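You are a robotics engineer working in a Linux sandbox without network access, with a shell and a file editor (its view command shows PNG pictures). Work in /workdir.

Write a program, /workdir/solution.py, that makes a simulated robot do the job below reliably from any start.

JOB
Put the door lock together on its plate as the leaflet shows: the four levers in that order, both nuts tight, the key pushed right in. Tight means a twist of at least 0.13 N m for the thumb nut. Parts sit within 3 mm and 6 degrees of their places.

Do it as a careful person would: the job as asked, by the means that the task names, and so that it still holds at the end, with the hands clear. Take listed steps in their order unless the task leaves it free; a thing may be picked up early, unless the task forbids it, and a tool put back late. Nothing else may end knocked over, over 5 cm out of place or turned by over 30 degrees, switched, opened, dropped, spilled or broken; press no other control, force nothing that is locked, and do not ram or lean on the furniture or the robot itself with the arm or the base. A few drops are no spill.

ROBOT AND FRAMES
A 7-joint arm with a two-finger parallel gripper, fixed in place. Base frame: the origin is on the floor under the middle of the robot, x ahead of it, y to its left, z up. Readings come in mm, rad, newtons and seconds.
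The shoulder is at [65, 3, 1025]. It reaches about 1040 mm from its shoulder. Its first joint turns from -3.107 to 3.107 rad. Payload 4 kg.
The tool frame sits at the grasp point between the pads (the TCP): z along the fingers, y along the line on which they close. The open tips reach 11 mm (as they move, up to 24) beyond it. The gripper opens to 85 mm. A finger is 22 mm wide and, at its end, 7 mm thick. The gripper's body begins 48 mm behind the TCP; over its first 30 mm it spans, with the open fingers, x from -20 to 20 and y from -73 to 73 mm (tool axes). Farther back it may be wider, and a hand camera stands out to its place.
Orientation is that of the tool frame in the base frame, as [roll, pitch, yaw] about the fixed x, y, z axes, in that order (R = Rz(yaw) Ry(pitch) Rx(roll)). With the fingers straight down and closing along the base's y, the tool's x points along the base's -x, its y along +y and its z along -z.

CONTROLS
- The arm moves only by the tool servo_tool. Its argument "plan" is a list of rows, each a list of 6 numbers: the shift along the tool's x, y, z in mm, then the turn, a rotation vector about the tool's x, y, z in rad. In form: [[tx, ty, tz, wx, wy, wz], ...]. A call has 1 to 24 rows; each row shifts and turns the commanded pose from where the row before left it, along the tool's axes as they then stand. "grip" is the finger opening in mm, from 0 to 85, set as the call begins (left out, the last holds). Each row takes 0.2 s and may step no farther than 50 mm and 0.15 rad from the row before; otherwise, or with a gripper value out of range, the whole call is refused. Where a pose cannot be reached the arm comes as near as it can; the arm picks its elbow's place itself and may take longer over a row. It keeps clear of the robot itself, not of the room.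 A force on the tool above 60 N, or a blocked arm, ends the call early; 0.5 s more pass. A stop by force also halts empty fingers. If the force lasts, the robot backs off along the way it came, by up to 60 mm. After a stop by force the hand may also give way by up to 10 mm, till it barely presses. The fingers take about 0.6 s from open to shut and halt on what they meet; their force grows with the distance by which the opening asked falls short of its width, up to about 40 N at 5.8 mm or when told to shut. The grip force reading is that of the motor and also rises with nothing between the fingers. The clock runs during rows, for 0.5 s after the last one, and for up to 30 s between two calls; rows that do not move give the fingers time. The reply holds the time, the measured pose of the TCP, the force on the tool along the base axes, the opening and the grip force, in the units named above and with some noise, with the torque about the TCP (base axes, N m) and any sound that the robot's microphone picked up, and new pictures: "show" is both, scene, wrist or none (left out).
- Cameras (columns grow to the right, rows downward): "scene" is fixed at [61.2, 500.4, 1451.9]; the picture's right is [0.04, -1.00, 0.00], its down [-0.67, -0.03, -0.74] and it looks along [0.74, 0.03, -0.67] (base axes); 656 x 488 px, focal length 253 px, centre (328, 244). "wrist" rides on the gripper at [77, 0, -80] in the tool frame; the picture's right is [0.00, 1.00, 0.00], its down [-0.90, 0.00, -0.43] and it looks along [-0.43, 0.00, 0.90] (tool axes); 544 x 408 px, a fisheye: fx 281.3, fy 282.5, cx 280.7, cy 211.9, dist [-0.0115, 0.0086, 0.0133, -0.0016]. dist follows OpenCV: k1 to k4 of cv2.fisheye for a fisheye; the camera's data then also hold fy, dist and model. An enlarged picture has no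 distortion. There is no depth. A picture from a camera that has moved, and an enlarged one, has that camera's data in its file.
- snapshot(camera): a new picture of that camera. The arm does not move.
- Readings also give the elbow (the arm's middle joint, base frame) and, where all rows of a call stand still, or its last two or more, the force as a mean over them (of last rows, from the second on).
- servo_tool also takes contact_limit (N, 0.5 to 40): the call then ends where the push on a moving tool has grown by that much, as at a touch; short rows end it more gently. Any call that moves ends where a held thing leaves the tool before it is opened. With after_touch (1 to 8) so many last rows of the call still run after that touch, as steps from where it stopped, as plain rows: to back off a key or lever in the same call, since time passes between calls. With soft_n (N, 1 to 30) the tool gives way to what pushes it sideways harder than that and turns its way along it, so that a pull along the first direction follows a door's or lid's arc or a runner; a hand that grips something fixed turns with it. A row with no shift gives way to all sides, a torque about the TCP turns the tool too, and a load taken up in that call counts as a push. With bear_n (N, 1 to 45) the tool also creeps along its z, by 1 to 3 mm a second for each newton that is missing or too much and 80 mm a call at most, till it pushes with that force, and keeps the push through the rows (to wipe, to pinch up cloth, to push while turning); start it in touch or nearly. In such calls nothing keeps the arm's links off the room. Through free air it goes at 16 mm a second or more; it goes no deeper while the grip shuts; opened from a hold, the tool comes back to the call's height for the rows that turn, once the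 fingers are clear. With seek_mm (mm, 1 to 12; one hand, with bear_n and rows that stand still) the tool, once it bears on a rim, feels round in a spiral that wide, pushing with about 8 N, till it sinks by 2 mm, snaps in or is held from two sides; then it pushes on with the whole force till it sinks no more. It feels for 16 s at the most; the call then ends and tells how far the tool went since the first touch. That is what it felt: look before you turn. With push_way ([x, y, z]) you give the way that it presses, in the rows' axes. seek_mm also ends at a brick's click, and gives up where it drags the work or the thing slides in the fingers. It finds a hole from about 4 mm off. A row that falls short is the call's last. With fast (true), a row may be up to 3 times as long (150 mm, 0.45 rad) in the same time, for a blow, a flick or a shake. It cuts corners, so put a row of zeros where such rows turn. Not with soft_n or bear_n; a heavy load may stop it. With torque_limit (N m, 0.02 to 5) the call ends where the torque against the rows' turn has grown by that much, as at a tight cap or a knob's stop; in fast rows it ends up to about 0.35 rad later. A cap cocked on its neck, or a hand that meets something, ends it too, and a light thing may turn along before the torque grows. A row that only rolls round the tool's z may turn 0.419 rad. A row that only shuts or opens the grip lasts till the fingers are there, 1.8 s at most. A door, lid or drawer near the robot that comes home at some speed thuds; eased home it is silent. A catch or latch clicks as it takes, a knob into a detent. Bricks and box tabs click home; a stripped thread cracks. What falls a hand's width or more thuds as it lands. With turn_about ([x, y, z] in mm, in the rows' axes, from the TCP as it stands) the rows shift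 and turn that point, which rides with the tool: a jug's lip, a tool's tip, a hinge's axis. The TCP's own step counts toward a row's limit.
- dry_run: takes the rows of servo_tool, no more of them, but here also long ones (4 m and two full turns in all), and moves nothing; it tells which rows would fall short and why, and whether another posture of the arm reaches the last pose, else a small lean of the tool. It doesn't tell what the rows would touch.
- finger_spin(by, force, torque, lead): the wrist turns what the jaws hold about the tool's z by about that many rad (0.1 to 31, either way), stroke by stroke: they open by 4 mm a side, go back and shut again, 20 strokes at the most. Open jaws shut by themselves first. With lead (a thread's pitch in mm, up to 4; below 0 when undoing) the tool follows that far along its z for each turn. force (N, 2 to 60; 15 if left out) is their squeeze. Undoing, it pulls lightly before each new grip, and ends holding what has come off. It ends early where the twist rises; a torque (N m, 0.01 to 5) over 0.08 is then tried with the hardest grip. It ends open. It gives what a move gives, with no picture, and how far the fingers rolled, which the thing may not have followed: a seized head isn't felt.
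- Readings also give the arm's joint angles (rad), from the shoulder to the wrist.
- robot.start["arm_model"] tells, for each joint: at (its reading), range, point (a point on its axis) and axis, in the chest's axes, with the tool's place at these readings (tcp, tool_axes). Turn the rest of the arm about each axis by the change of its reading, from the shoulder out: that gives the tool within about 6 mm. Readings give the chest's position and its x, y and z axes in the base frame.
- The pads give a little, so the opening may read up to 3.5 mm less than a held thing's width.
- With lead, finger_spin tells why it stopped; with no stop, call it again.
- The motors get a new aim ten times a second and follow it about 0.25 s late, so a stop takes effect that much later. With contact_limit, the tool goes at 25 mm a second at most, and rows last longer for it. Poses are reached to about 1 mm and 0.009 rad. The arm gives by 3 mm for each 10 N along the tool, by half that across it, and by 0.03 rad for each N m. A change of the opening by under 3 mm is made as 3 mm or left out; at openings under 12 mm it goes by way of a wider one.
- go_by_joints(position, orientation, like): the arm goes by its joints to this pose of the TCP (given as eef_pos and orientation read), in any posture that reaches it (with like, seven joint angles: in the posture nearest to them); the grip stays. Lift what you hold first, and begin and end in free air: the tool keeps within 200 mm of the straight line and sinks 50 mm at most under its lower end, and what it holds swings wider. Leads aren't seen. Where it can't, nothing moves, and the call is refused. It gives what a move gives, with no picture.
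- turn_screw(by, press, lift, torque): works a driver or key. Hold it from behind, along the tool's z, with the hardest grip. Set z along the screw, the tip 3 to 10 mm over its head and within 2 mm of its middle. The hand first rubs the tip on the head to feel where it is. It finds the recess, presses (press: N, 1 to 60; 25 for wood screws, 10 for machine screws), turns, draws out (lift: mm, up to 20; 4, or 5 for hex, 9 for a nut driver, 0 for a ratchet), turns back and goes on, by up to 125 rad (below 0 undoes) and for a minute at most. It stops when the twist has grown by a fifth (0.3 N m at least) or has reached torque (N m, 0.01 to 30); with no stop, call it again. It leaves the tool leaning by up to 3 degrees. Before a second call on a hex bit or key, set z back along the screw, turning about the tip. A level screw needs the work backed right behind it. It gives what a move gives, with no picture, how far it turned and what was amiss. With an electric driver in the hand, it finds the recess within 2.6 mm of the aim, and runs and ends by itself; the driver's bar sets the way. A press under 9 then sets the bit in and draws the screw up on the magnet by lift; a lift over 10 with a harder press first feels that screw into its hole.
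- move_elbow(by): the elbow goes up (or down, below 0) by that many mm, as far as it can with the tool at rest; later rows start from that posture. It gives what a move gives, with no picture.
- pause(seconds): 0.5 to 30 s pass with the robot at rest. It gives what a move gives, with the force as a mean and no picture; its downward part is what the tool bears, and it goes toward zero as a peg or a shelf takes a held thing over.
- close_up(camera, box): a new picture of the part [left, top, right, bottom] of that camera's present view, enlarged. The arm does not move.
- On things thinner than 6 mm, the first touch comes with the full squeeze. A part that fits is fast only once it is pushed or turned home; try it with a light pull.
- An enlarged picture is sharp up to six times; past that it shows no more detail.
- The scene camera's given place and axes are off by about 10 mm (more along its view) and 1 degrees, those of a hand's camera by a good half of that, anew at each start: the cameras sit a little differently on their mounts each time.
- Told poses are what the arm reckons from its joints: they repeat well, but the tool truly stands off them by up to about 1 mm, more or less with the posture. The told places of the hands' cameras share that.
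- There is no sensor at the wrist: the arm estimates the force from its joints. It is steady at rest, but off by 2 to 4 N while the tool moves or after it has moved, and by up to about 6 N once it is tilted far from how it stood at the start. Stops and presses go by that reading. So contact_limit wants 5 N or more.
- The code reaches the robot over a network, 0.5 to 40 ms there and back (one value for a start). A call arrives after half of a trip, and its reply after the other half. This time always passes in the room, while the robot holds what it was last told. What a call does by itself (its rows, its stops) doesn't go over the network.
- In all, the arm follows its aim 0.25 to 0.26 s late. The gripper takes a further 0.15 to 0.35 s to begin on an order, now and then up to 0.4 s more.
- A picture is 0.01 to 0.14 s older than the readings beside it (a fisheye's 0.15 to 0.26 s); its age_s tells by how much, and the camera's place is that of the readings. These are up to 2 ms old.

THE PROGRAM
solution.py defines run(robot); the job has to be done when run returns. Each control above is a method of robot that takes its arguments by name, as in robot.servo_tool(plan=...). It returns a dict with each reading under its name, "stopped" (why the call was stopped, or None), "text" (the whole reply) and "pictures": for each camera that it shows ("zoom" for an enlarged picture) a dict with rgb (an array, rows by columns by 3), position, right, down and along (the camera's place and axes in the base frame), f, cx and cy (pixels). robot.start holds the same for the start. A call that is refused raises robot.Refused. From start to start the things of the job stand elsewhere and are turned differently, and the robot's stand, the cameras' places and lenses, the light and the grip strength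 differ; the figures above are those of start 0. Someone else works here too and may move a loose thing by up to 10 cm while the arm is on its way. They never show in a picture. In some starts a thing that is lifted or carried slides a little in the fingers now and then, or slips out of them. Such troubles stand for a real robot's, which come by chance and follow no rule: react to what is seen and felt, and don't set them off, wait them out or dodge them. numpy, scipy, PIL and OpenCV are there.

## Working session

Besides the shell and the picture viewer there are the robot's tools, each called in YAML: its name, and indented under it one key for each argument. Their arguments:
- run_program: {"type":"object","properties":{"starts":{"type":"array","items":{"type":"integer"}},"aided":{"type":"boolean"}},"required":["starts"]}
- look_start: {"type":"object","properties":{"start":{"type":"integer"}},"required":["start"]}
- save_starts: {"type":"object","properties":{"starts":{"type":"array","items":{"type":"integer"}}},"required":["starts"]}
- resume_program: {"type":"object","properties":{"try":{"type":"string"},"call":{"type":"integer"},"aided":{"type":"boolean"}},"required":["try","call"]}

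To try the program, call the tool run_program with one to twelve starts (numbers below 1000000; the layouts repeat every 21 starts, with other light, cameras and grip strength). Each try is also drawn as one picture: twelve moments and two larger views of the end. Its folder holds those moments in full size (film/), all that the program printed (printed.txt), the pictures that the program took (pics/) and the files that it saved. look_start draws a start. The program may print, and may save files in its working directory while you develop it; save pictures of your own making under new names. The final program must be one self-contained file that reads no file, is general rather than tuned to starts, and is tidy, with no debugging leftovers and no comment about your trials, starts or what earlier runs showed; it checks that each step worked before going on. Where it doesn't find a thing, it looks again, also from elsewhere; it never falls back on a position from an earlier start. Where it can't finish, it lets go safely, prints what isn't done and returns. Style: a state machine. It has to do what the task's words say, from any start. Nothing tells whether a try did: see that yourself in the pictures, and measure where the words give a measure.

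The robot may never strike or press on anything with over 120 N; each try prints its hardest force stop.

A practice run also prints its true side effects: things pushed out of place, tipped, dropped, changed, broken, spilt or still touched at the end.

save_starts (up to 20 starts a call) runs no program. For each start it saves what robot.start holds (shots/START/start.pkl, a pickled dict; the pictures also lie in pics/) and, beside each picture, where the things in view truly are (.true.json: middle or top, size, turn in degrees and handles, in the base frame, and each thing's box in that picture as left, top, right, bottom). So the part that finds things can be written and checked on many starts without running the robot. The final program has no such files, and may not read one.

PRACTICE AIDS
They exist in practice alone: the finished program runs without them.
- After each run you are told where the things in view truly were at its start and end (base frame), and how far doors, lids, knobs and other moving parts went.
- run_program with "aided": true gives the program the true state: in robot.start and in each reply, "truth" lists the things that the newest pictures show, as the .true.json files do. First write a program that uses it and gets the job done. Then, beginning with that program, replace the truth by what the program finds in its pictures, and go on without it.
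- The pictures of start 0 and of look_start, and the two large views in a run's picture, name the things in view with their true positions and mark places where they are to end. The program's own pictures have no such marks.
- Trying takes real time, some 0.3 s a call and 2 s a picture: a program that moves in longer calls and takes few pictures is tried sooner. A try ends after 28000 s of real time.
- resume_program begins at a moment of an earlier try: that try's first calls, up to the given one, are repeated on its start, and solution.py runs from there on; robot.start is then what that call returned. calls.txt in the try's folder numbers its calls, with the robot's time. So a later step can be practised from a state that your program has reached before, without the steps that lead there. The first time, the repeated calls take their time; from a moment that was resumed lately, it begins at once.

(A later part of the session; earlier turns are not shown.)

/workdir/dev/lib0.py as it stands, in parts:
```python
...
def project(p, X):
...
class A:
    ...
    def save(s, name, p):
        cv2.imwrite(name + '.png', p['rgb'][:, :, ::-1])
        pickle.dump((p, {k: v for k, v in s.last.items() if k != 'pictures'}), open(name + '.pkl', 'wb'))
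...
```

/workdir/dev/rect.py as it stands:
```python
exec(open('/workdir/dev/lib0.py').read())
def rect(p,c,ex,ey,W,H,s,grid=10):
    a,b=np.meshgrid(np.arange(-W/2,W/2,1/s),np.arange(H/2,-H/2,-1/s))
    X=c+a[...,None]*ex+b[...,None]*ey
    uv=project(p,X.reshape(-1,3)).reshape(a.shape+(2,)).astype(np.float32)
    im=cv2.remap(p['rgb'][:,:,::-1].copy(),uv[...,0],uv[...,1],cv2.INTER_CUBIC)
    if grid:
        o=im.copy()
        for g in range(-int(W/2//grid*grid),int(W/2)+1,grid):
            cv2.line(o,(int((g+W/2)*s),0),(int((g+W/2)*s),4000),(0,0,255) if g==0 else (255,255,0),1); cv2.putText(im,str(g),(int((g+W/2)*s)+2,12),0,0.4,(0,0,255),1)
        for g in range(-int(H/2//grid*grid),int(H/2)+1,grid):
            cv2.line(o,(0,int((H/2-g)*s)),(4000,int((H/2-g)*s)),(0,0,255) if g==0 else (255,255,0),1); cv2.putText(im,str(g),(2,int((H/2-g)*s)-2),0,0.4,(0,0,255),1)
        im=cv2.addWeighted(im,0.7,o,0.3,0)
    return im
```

View /workdir/dev/t1.png

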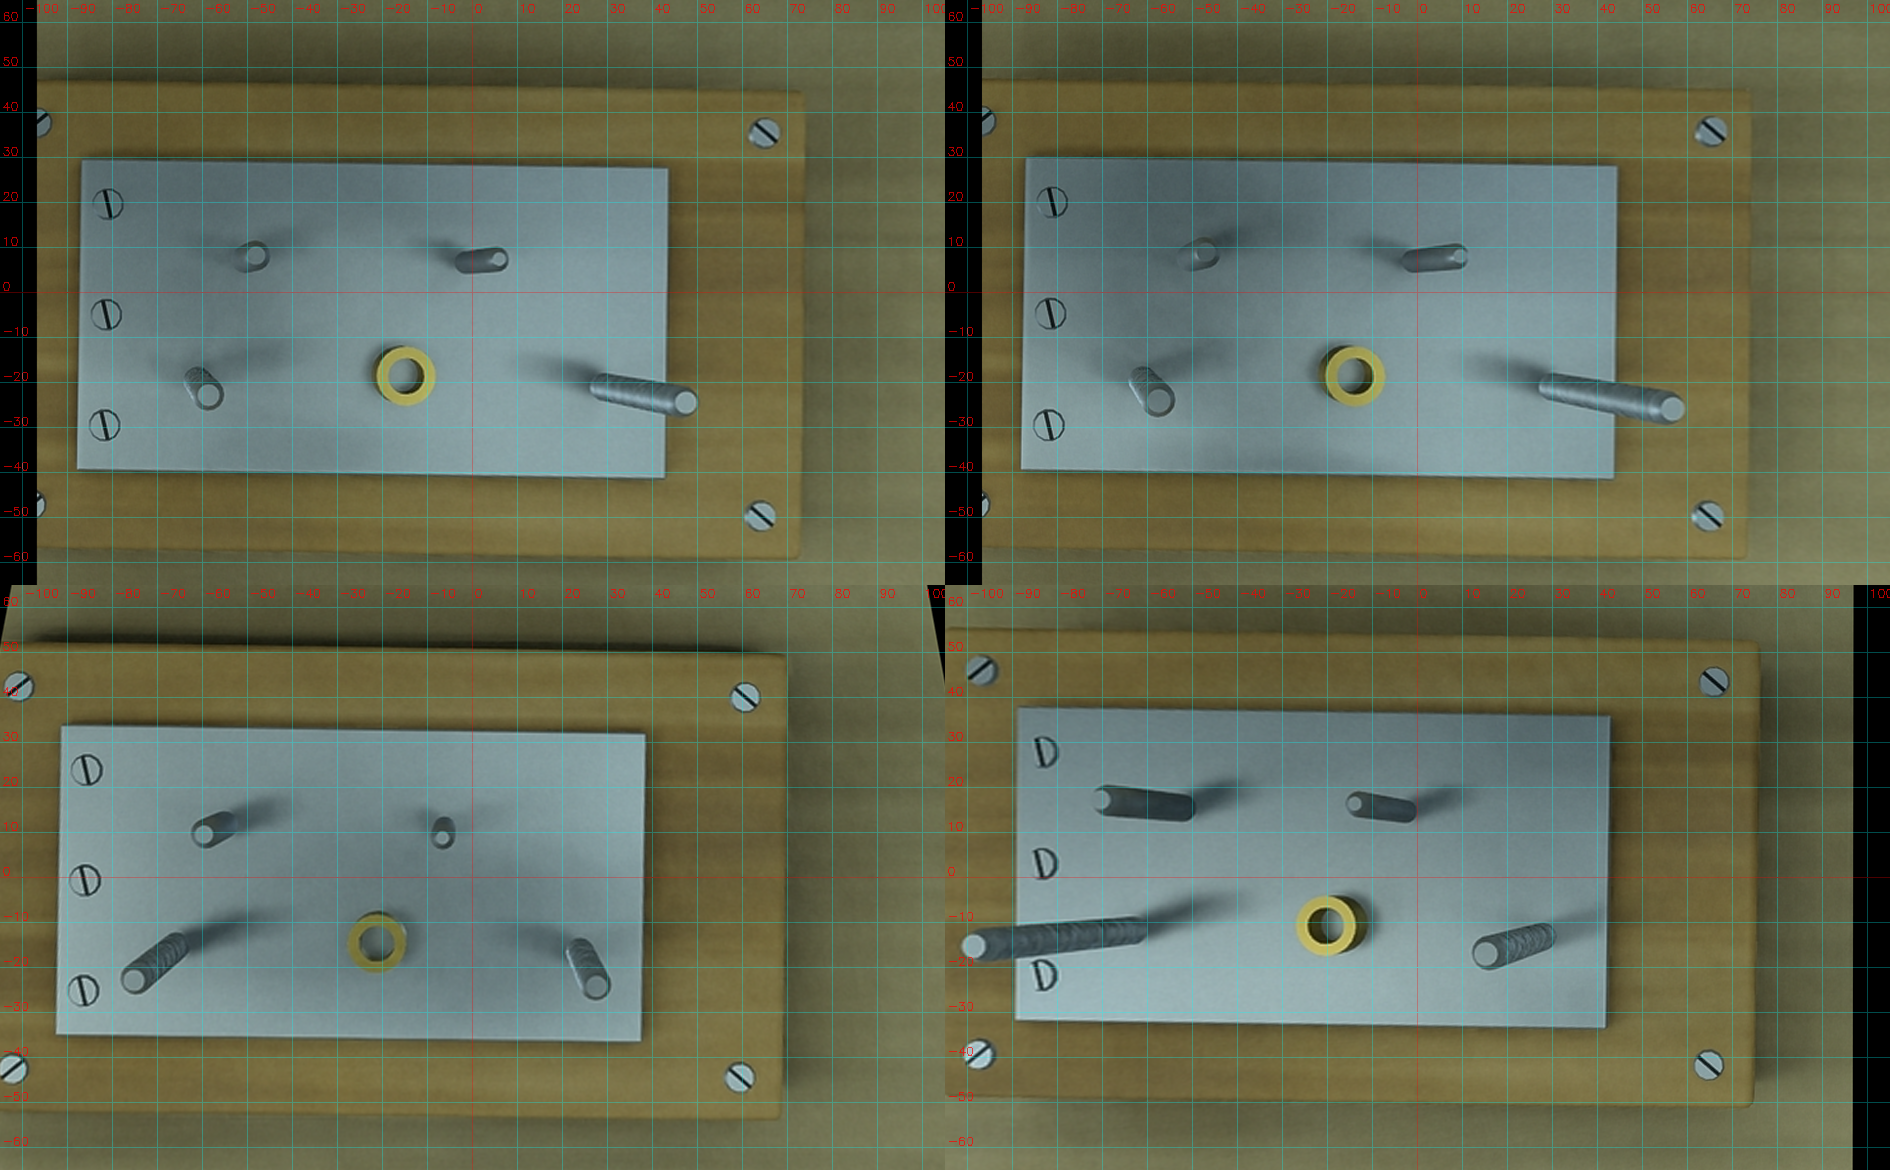

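```bash
cd /workdir; cat > dev/pfit.py <<'E'
exec(open('/workdir/dev/rect.py').read())
from scipy.optimize import least_squares
from scipy.ndimage import map_coordinates
def load(f):
    p,r=pickle.load(open(f,'rb')); p=dict(p); p['im']=cv2.GaussianBlur(np.sqrt(p['rgb'].astype(np.float32)*255),(0,0),0.8); p['r']=r; return p
def corr(p,h):
    R=np.c_[p['right'],p['down'],p['along']]
    U,_,Vt=np.linalg.svd(R); R=U@Vt
    q=dict(p); q['position']=p['position']+R@h[:3]; R=R@Rot.from_rotvec(h[3:]).as_matrix()
    q['right'],q['down'],q['along']=R.T; return q
def seg(a,b,step=1.5,trim=1.0):
    a=np.array(a,float);b=np.array(b,float);L=np.linalg.norm(b-a);t=(b-a)/L
    n=step if isinstance(step,int) else int(L/step)
    s=np.linspace(trim,L-trim,n); return np.c_[a+s[:,None]*t,np.tile(t,(n,1))]
def circ(c,r,n=24,a0=0,a1=2*np.pi):
    a=a0+(a1-a0)*(np.arange(n)+.5)/n
    return np.c_[c[0]+r*np.cos(a),c[1]+r*np.sin(a),np.full(n,c[2]),-np.sin(a),np.cos(a),0*a]
def search(p,uv,n,rng,inner=None):
    s=np.arange(-rng,rng+.01,.5)
    q=uv[:,None]+s[None,:,None]*n[:,None]
    pr=cv2.remap(p['im'],q[...,0].astype(np.float32),q[...,1].astype(np.float32),cv2.INTER_LINEAR,borderMode=cv2.BORDER_REPLICATE)
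    g=np.linalg.norm(pr[:,2:]-pr[:,:-2],axis=2)
    k=(g[:,1:-1]*(1-.4*(s[2:-2]/rng)**2)).argmax(1)+1; i=np.arange(len(uv))
    a,b,c=g[i,k-1],g[i,k],g[i,k+1]
    off=np.clip(.5*(a-c)/np.minimum(a-2*b+c,-1e-6),-1,1)
    H,W=p['im'].shape[:2]
    ok=(b>=a)&(b>=c)&(b>1.5)&(uv[:,0]>rng)&(uv[:,0]<W-rng)&(uv[:,1]>rng)&(uv[:,1]<H-rng)
    return s[k+1]+off*.5,ok
def pfit(views,x0,fun,rngs,prior=None,verbose=True):
    # fun(x,i)-> (pic, E[N,6], weight)
    x=np.array(x0,float)
    for rng in rngs:
        M=[]
        for i in range(len(views)):
            p,E,w=fun(x,i); uv=project(p,E[:,:3]); t=project(p,E[:,:3]+.1*E[:,3:])-uv
            t/=np.linalg.norm(t,axis=1)[:,None]; n=np.c_[-t[:,1],t[:,0]]
            d,ok=search(p,uv,n,rng); M.append((uv+d[:,None]*n,n,ok*w))
        def res(x):
            o=[]
            for i,(m,n,w) in enumerate(M):
                p,E,_=fun(x,i); o.append((((project(p,E[:,:3])-m)*n).sum(1)*w)[w>0])
            if prior: o.append(prior(x))
            return np.concatenate(o)
        s=least_squares(res,x,loss='cauchy',f_scale=max(.4,rng/6),x_scale='jac',max_nfev=8); x=s.x
        if verbose: print(rng,np.median(np.abs(s.fun)).round(3),(np.abs(s.fun)<1).mean().round(2))
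    return x
def draw(p,E,scale=1):
    im=cv2.resize(p['rgb'][:,:,::-1],None,fx=scale,fy=scale,interpolation=cv2.INTER_CUBIC)
    for q in project(p,E[:,:3]):
        if np.isfinite(q).all() and abs(q).max()<5000: cv2.circle(im,(int((q[0]+.5)*scale*16-8),int((q[1]+.5)*scale*16-8)),12,(0,0,255),-1,cv2.LINE_AA,4)
    return im
def pose(x):
    return Rot.from_rotvec(x[3:6]).as_matrix(),x[:3]
def tr(E,R,t): return np.c_[E[:,:3]@R.T+t,E[:,3:]@R.T]
E
cat > dev/cal.py <<'E'
exec(open('/workdir/dev/pfit.py').read())
np.set_printoptions(precision=3,suppress=True,linewidth=160)
V=[load(f'runs/008_start0/cal{n}.pkl') for n in range(14)]
def model(g):
    a,b=g[0]/2,g[1]/2
    C=[(-a,-b,0),(a,-b,0),(a,b,0),(-a,b,0)]
    E=[seg(C[i],C[(i+1)%4],40) for i in range(4)]
    E+=[circ(g[2:5],g[5]),circ(g[2:5],g[6])]
    return np.vstack(E)
g0=[130,69,6,-13.5,4,6.5,4]
c0=np.array([516,408,758.])-23*u-1.5*v
def f1(x,i):
    return corr(V[i],x[:6]),tr(model(g0)[:160],*pose(x[6:12])),1
x=np.r_[-3.5,0,0,0,0,0,c0,0,0,np.radians(-45.8)]
x[0]=3.5
x=pfit(V,x,f1,[25,15,8,4]); print(x)
def f2(x,i):
    return corr(V[i],x[:6]),tr(model(x[12:]),*pose(x[6:12])),1
x=pfit(V,np.r_[x,g0],f2,[8,4,3]); print(x)
np.save('dev/cal0.npy',x)
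for i in range(14):
    y=pfit([V[i]],x[6:12],lambda y,j:(corr(V[i],x[:6]),tr(model(x[12:]),*pose(y)),1),[4,2],verbose=False)
    print(i,(y-x[6:12])*[1,1,1,57,57,57],V[i]['r']['joint angles'])
cv2.imwrite('dev/t1.png',np.vstack([np.hstack([draw(*f2(x,i)[:2]) for i in r]) for r in ((1,4,7),(9,10,13))]))
E
python3 dev/cal.py
```

```text
25 0.438 0.83
15 0.423 0.87
8 0.412 0.9
4 0.382 0.91
[  1.096   2.325  -4.916   0.      0.015  -0.009 498.714 422.59  763.936   0.006  -0.002  -0.786]
8 0.296 0.82
4 0.276 0.85
3 0.249 0.88
[  1.486   2.289  -0.185   0.003   0.012  -0.003 499.105 422.381 763.371   0.001  -0.004  -0.792 127.768  67.443   5.776 -12.368   1.592   5.077   4.539]
0 [ 0.202  0.268  0.23   0.222  0.064 -0.03 ] [0.733, 0.827, 0.012, 1.033, -0.009, 1.279, 1.635]
1 [ 0.009 -0.034  0.545  0.194  0.135 -0.04 ] [0.74, 0.883, 0.026, 1.119, -0.023, 1.138, 1.644]
2 [ 0.336  0.338 -0.141 -0.232  0.027 -0.017] [0.459, 0.942, -0.11, 0.976, -0.173, 1.297, 1.881]
3 [ 0.016  0.056 -0.055  0.279 -0.145 -0.036] [0.649, 0.841, -0.183, 1.023, 0.143, 1.288, 2.33]
4 [-0.084  0.038 -0.191  0.008 -0.125  0.028] [0.649, 1.285, -0.25, 0.201, 0.147, 1.906, 2.773]
5 [-0.004 -0.048  0.085  0.15   0.04   0.013] [0.733, 1.375, -1.206, 0.04, 1.206, 2.007, 1.588]
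6 [-0.215 -0.101 -0.142 -0.104  0.047  0.002] [0.293, 1.021, -1.131, 1.04, 0.881, 1.522, 0.382]
7 [-0.087 -0.153 -0.42   0.086  0.334 -0.059] [0.291, 0.908, -1.035, 1.134, 0.749, 1.463, -0.407]
8 [ 0.037 -0.065 -0.524  0.01   0.507 -0.057] [0.414, 0.944, -0.834, 0.979, 0.653, 1.442, -1.084]
9 [-0.013  0.079 -0.093 -0.302  0.255 -0.002] [0.459, 0.922, -0.67, 1.014, 0.534, 1.36, -1.815]
10 [ 0.037  0.04   0.171 -0.235  0.168  0.003] [0.443, 0.984, -0.665, 1.103, 0.576, 1.227, -1.854]
11 [-0.179  0.108 -0.255 -0.148  0.142  0.04 ] [0.723, 1.36, -0.513, 0.077, 0.513, 1.979, -1.545]
12 [ 0.114 -0.303  0.012 -0.021  0.006 -0.031] [0.518, 0.901, -0.489, 1.047, 0.393, 1.278, -2.527]
13 [ 0.078  0.011 -0.157 -0.35   0.224  0.028] [0.316, 0.986, -0.744, 1.011, 0.442, 1.316, -1.689]
```

```bash
cd /workdir; cat > dev/c2.py <<'E'
exec(open('/workdir/dev/pfit.py').read())
x=np.load('dev/cal0.npy'); R,t=pose(x[6:12])
o=[]
for n in (1,7,10,4):
    p=corr(load(f'runs/008_start0/cal{n}.pkl'),x[:6])
    o.append(rect(p,t,R[:,0],R[:,1],190,110,5))
cv2.imwrite('/workdir/dev/t1.png',np.vstack([np.hstack(o[:2]),np.hstack(o[2:])]))
for n in (1,7,10,4):
    p=corr(load(f'runs/008_start0/cal{n}.pkl'),x[:6]); print(R.T@(p['position']-t))
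E
python3 dev/c2.py
```

```text
[-51.75007697   3.38739253 169.04777   ]
[ 24.97786855  38.59218199 267.82114521]
[ 98.36754604   1.77303766 167.95979106]
[ 13.64105272 -15.09340112 210.71702634]
```

View /workdir/dev/t1.png

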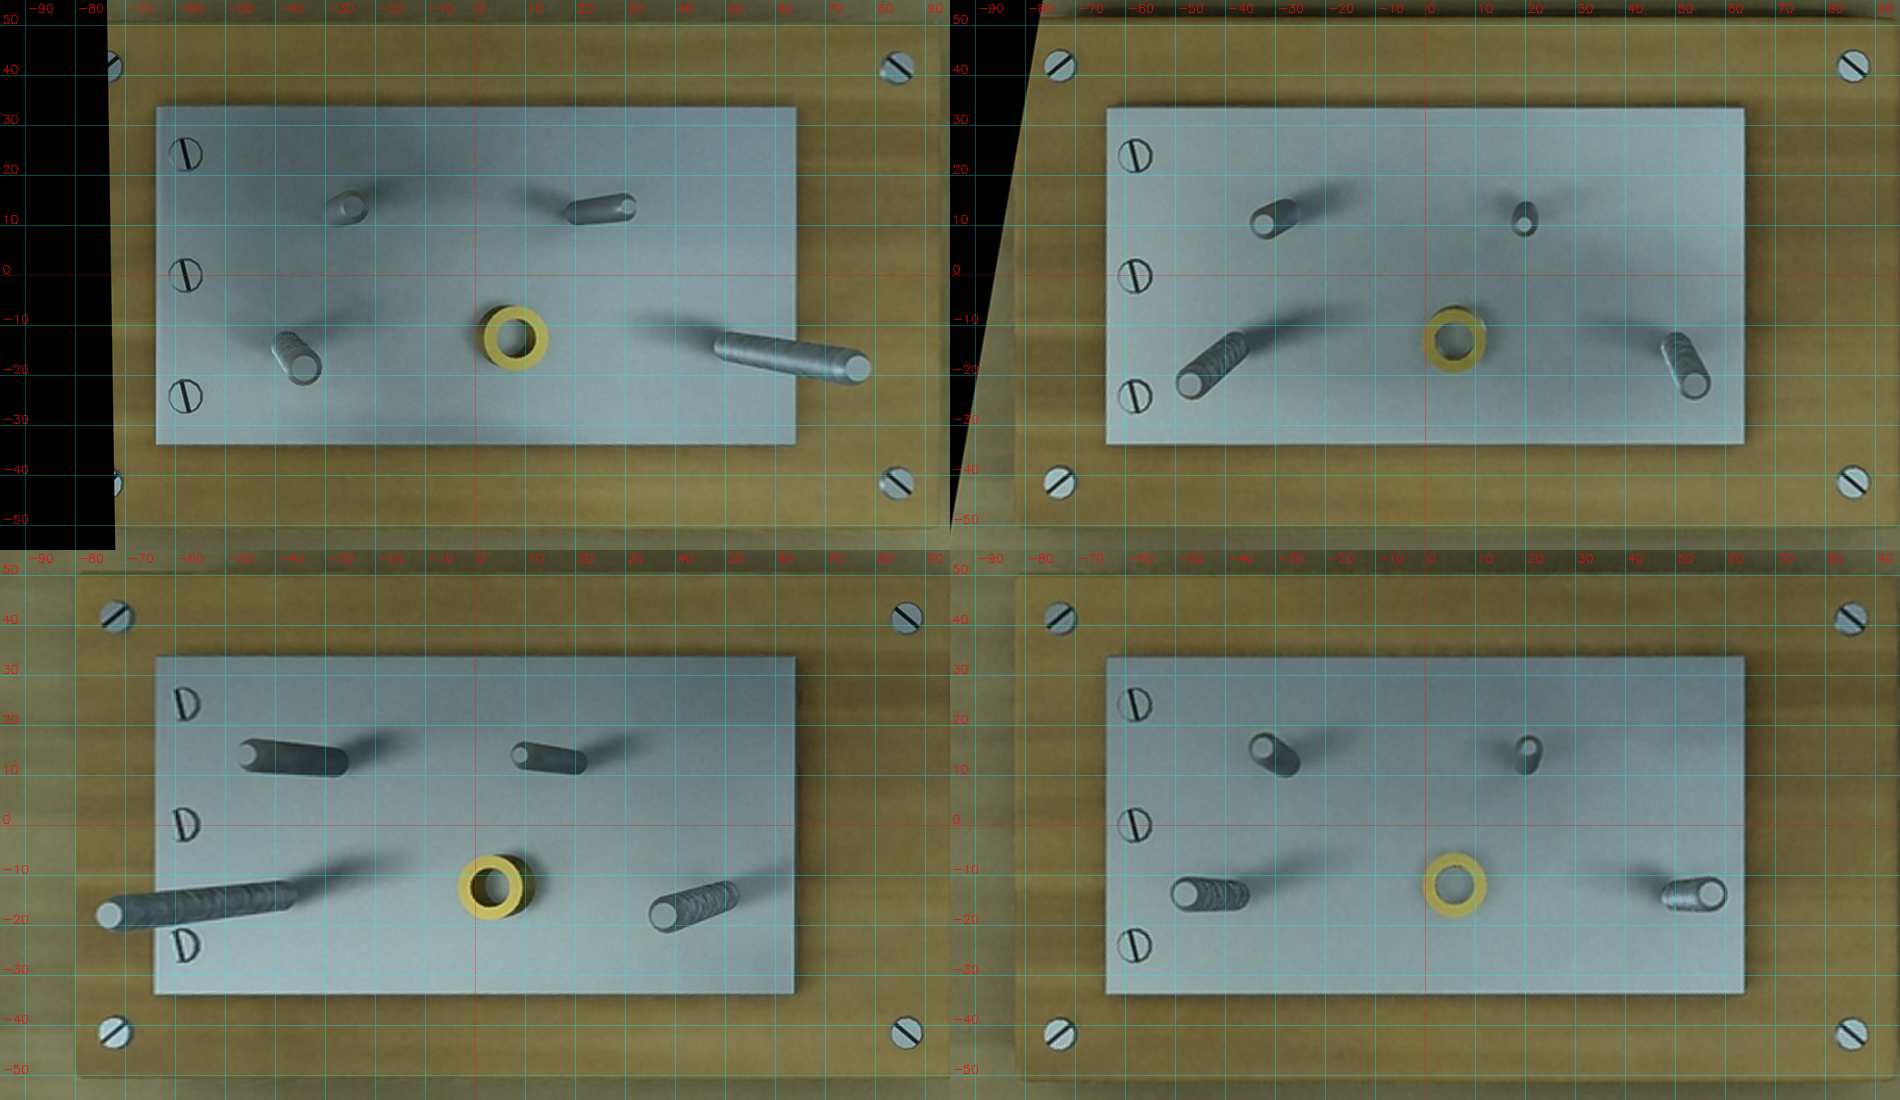

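```bash
cd /workdir; cat > dev/cal2.py <<'E'
exec(open('/workdir/dev/pfit.py').read())
np.set_printoptions(precision=3,suppress=True,linewidth=160)
V=[load(f'runs/008_start0/cal{n}.pkl') for n in range(14)]
x0=np.load('dev/cal0.npy'); R0,t0=pose(x0[6:12])
cams=[R0.T@(corr(p,x0[:6])['position']-t0) for p in V]
G=dict(L=127.8,W=67.5,rx=6,ry=-12,rz=5,ro=6.3,ri=3.7,p1x=-28.3,p1y=12.6,p1z=20.5,p1r=2,p2x=20.2,p2y=12.6,p2z=20.5,p2r=1.4,s1x=-38,s1y=-14,s1z=34.3,s1r=2,s2x=50,s2y=-14,s2z=34.3,s2r=2,bx=6,bw=80,bh=42,bz=-2,br=3.2,P1=3,P2=2.5,S=3)
K=list(G)
def sil(c,r,z0,z1,cam):
    d=np.array(c)-cam[:2]; d/=np.linalg.norm(d); n=np.array([-d[1],d[0]])
    return np.vstack([seg((*(c+s*r*n),z0),(*(c+s*r*n),z1),8) for s in (-1,1)])
def model(gv,cam):
    g=dict(zip(K,gv))
    a,b=g['L']/2,g['W']/2
    C=[(-a,-b,0),(a,-b,0),(a,b,0),(-a,b,0)]
    E=[seg(C[i],C[(i+1)%4],40) for i in range(4)]
    w=[np.full(40,1.*k) for k in (cam[1]>-b,cam[0]<a,cam[1]<b,cam[0]>-a)]
    E2=[circ((g['rx'],g['ry'],g['rz']),g[k]) for k in ('ro','ri')]
    E2+=[circ((g[k+'x'],g[k+'y'],g[k+'z']),g[k+'r'],12) for k in ('p1','p2','s1','s2')]
    E2+=[circ((g['bx']+i*g['bw'],j*g['bh'],g['bz']),g['br'],12) for i in (-1,1) for j in (-1,1)]
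    E2=np.vstack(E2); E.append(E2); w.append(np.ones(len(E2)))
    for k,rk in (('p1','P1'),('p2','P2'),('s1','S'),('s2','S')):
        c=np.array([g[k+'x'],g[k+'y']]); E.append(sil(c,g[rk],2,g[k+'z']-3,cam)); w.append(np.full(16,1.*(np.linalg.norm(c-cam[:2])>50)))
    return np.vstack(E),np.concatenate(w)
def f2(x,i):
    E,w=model(x[12:],cams[i])
    return corr(V[i],x[:6]),tr(E,*pose(x[6:12])),w
x=pfit(V,np.r_[x0[:12],list(G.values())],f2,[3,2,2]); print(x[:12]); print({k:round(float(a),2) for k,a in zip(K,x[12:])})
np.save('dev/cal1.npy',x)
# per-view free poses, shared shape
n=len(K)
def f3(y,i):
    E,w=model(y[:n],cams[i])
    return corr(V[i],x[:6]),tr(E,*pose(y[n+6*i:n+6*i+6])),w
y=pfit(V,np.r_[x[12:],np.tile(x[6:12],14)],f3,[2,2],prior=lambda y:np.r_[(y[0]-x[12])*10])
print({k:round(float(a),2) for k,a in zip(K,y[:n])})
print((y[n:].reshape(-1,6)-x[6:12])*[1,1,1,57,57,57])
E
time python3 dev/cal2.py
```

```text
3 0.212 0.94
2 0.177 0.96
2 0.173 0.97
[  1.314   2.168  -0.374   0.003   0.013  -0.006 499.019 422.382 763.353  -0.     -0.003  -0.789]
{'L': 127.83, 'W': 67.53, 'rx': 6.16, 'ry': -12.03, 'rz': 5.29, 'ro': 6.16, 'ri': 3.81, 'p1x': -27.85, 'p1y': 12.55, 'p1z': 20.93, 'p1r': 1.78, 'p2x': 20.16, 'p2y': 12.52, 'p2z': 20.66, 'p2r': 1.26, 's1x': -37.85, 's1y': -13.99, 's1z': 34.53, 's1r': 1.96, 's2x': 50.23, 's2y': -14.04, 's2z': 34.34, 's2r': 1.96, 'bx': 6.07, 'bw': 80.16, 'bh': 42.06, 'bz': -1.99, 'br': 2.95, 'P1': 2.97, 'P2': 2.49, 'S': 2.97}
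2 0.095 0.99
2 0.077 0.99
{'L': 127.83, 'W': 67.48, 'rx': 6.08, 'ry': -12.03, 'rz': 5.28, 'ro': 6.15, 'ri': 3.81, 'p1x': -27.97, 'p1y': 12.52, 'p1z': 20.77, 'p1r': 1.78, 'p2x': 20.08, 'p2y': 12.49, 'p2z': 20.65, 'p2r': 1.26, 's1x': -37.94, 's1y': -14.01, 's1z': 34.41, 's1r': 1.96, 's2x': 50.17, 's2y': -14.06, 's2z': 34.35, 's2r': 1.94, 'bx': 6.07, 'bw': 80.1, 'bh': 42.05, 'bz': -1.92, 'br': 2.96, 'P1': 2.97, 'P2': 2.49, 'S': 2.99}
[[ 0.228  0.256  0.306  0.154  0.033 -0.037]
 [ 0.01  -0.013  0.577  0.132  0.055 -0.044]
 [ 0.283  0.226 -0.148  0.027  0.052 -0.042]
 [ 0.025 -0.01   0.145  0.137  0.048 -0.01 ]
 [-0.046 -0.018 -0.113 -0.001  0.053  0.018]
 [ 0.031 -0.01   0.133  0.091  0.032 -0.008]
 [-0.187 -0.145 -0.052 -0.012  0.151 -0.018]
 [-0.103 -0.053 -0.283  0.014  0.16  -0.028]
 [ 0.195 -0.082 -0.065  0.006  0.165 -0.024]
 [ 0.016 -0.02   0.023 -0.047  0.113 -0.014]
 [ 0.063 -0.063  0.218 -0.053  0.109 -0.007]
 [-0.024  0.013 -0.023 -0.052  0.092  0.052]
 [ 0.152 -0.217 -0.251  0.027  0.126 -0.035]
 [ 0.113 -0.083 -0.147 -0.124  0.143 -0.003]]
real	0m18.138s
user	0m21.206s
sys	0m0.116s
```

```bash
cd /workdir; cat > dev/c3.py <<'E'
exec(open('/workdir/dev/pfit.py').read())
x=np.load('dev/cal1.npy')
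def ax(y): y=np.radians(y); return np.array([np.cos(y),np.sin(y),0]),np.array([-np.sin(y),np.cos(y),0])
o=[]
for n,c,y in (('brass',(377,548,751),-45),('blued',(276,453,751),-50),('black',(343,510,751),-41),('copper',(448,591,751),-49)):
    p=corr(load(f'runs/007_start0/{n}0.pkl'),x[:6])
    o.append(rect(p,np.array(c,float),*ax(y),90,36,10,5))
a=np.vstack([np.hstack(o[:2]),np.hstack(o[2:])])
p=corr(load(f'runs/007_start0/bolt0.pkl'),x[:6]); b=rect(p,np.array([299,403,744.]),*ax(16),180,36,10,5)
p=corr(load(f'runs/007_start0/cover0.pkl'),x[:6]); c=rect(p,np.array([678,290,765.]),*ax(-131),180,66,10,5)
cv2.imwrite('/workdir/dev/t1.png',np.vstack([a,b,c]))
E
python3 dev/c3.py
```

```text
(no output)
```

View /workdir/dev/t1.png

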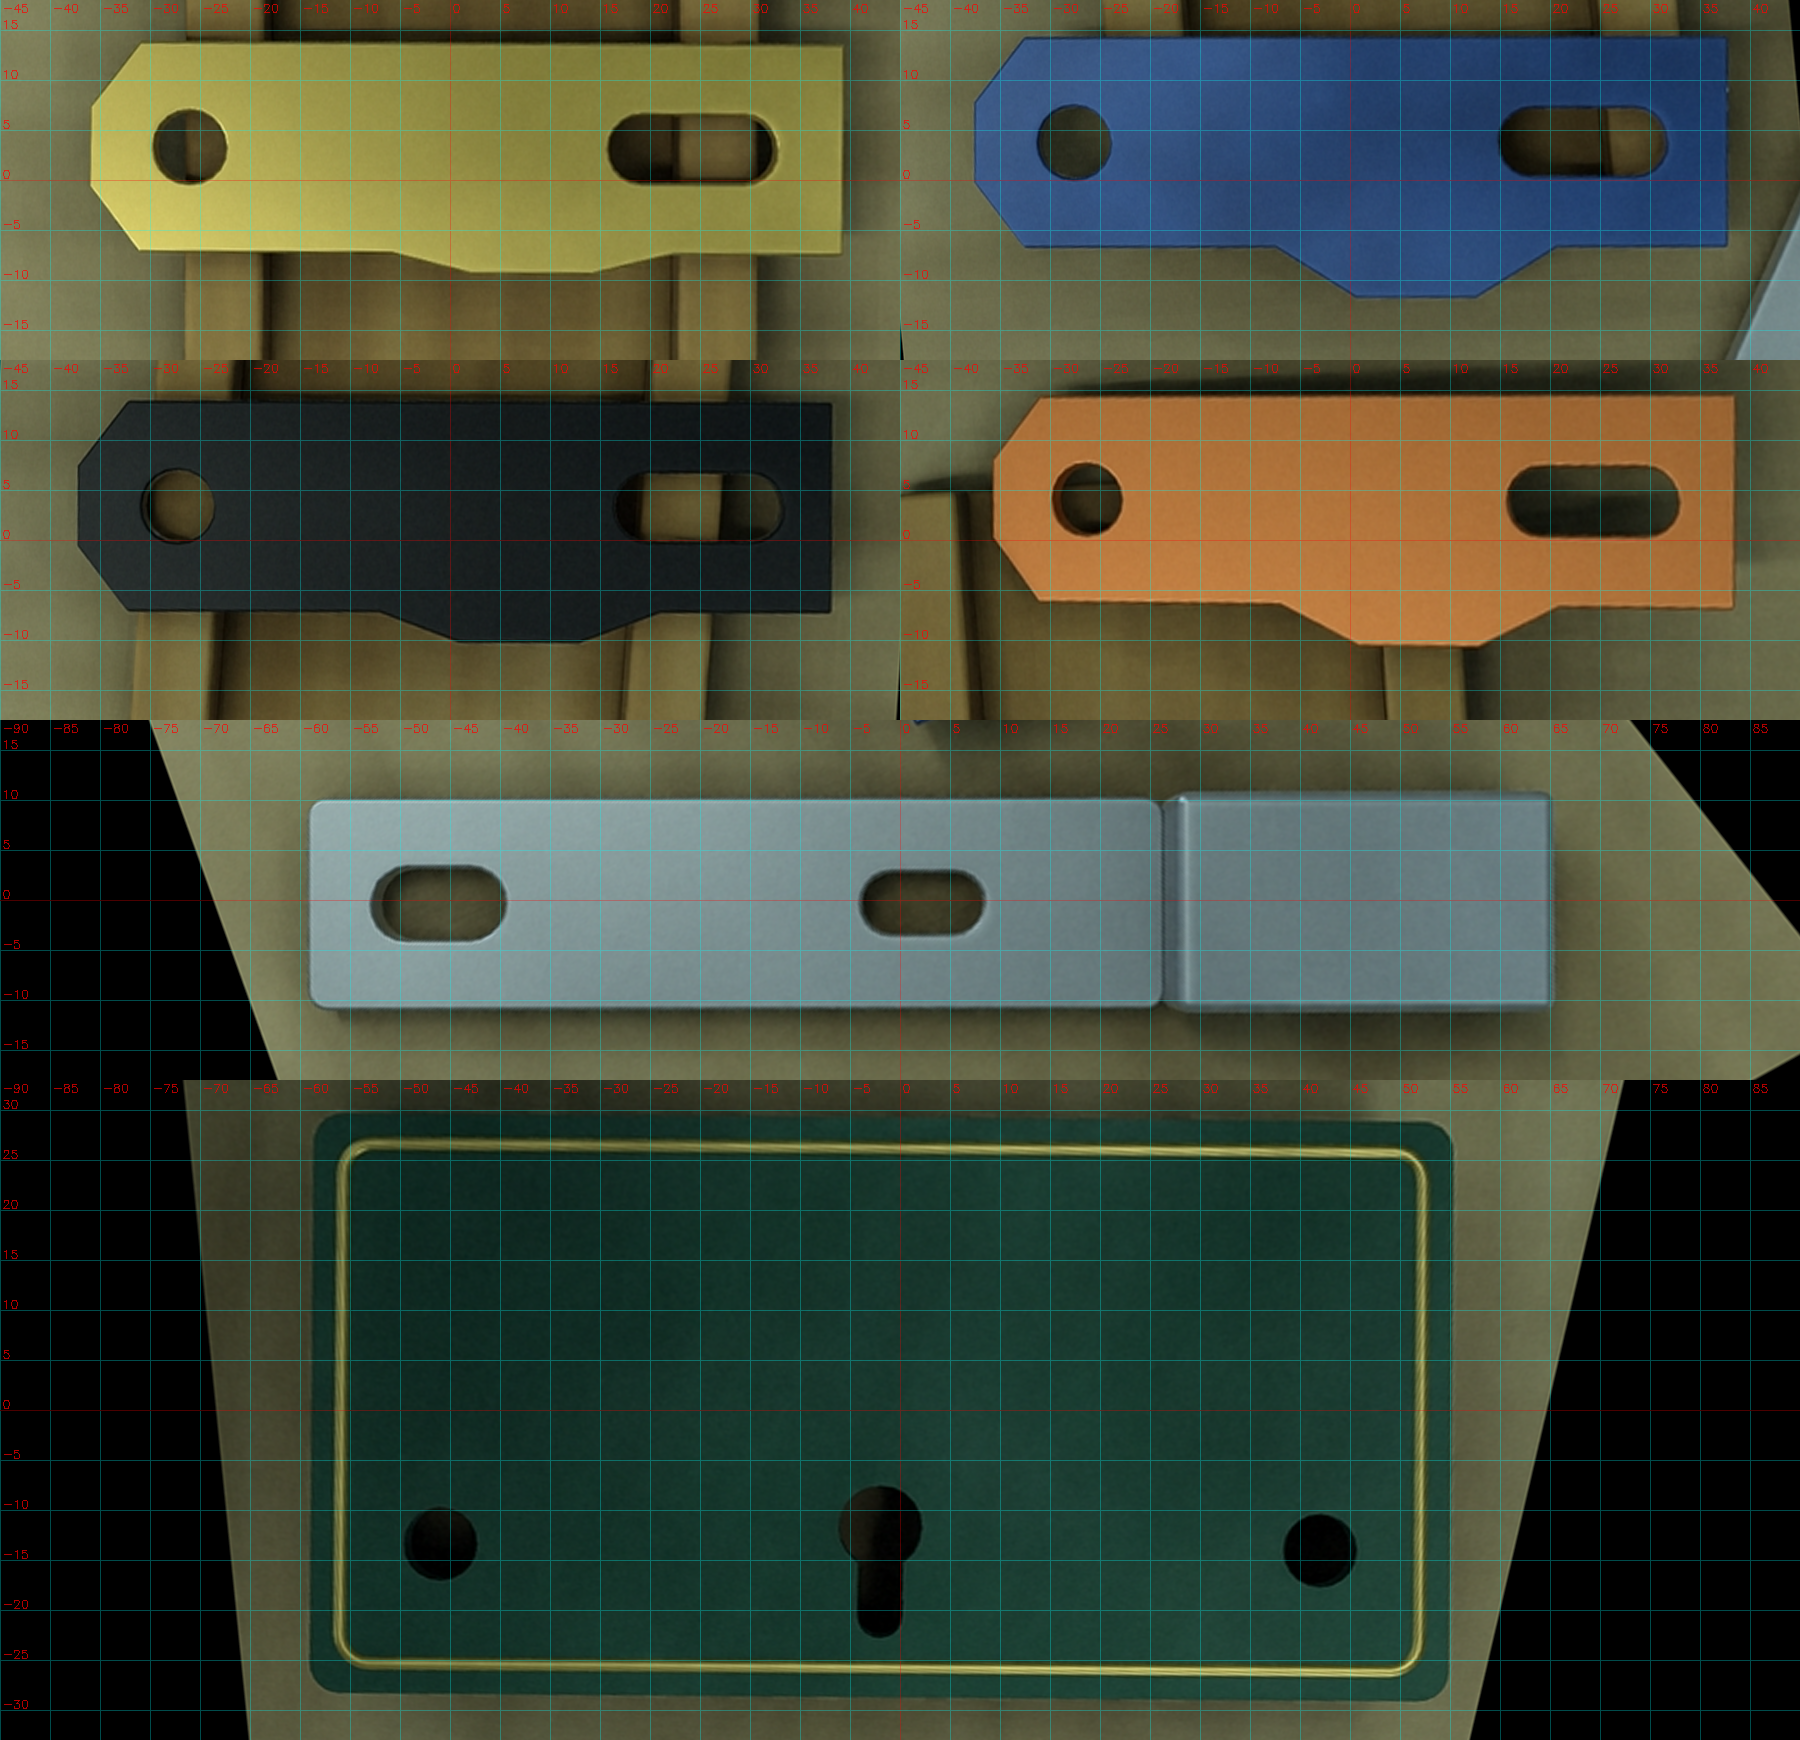

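```bash
cd /workdir; cat > dev/c4.py <<'E'
exec(open('/workdir/dev/pfit.py').read())
x=np.load('dev/cal1.npy'); R,t=pose(x[6:12]); t=t+R[:,0]*6.07
print(t, t@u, t@v, np.degrees(x[11]))
o=[]
for f,zz,cx,cy in (('007_start0/over',740,60,-10),('008_start0/cal_w7',740,60,-10),('007_start0/copper_w1',850,-100,120),('008_start0/cal_w7',850,-100,120)):
    p=corr(load(f'runs/{f}.pkl'),x[:6]); print(f,R.T@(p['position']-t))
    c=t+u*cx+v*cy; c[2]=zz
    im=rect(p,c,u,v,760,440,1.3,20); o.append((255*(im/255.)**.7).astype(np.uint8))
cv2.imwrite('/workdir/dev/t1.png',np.vstack([np.hstack(o[:2]),np.hstack(o[2:])]))
E
python3 dev/c4.py
```

```text
[503.29525714 418.07374808 763.36976611] 60.26070695896559 651.5062715603284 -45.20922593795147
007_start0/over [ -47.80725167 -139.98625489  318.22590349]
008_start0/cal_w7 [ 18.79261861  38.4210187  268.01913586]
007_start0/copper_w1 [-247.89394491   84.65140484  218.126123  ]
008_start0/cal_w7 [ 18.79261861  38.4210187  268.01913586]
```

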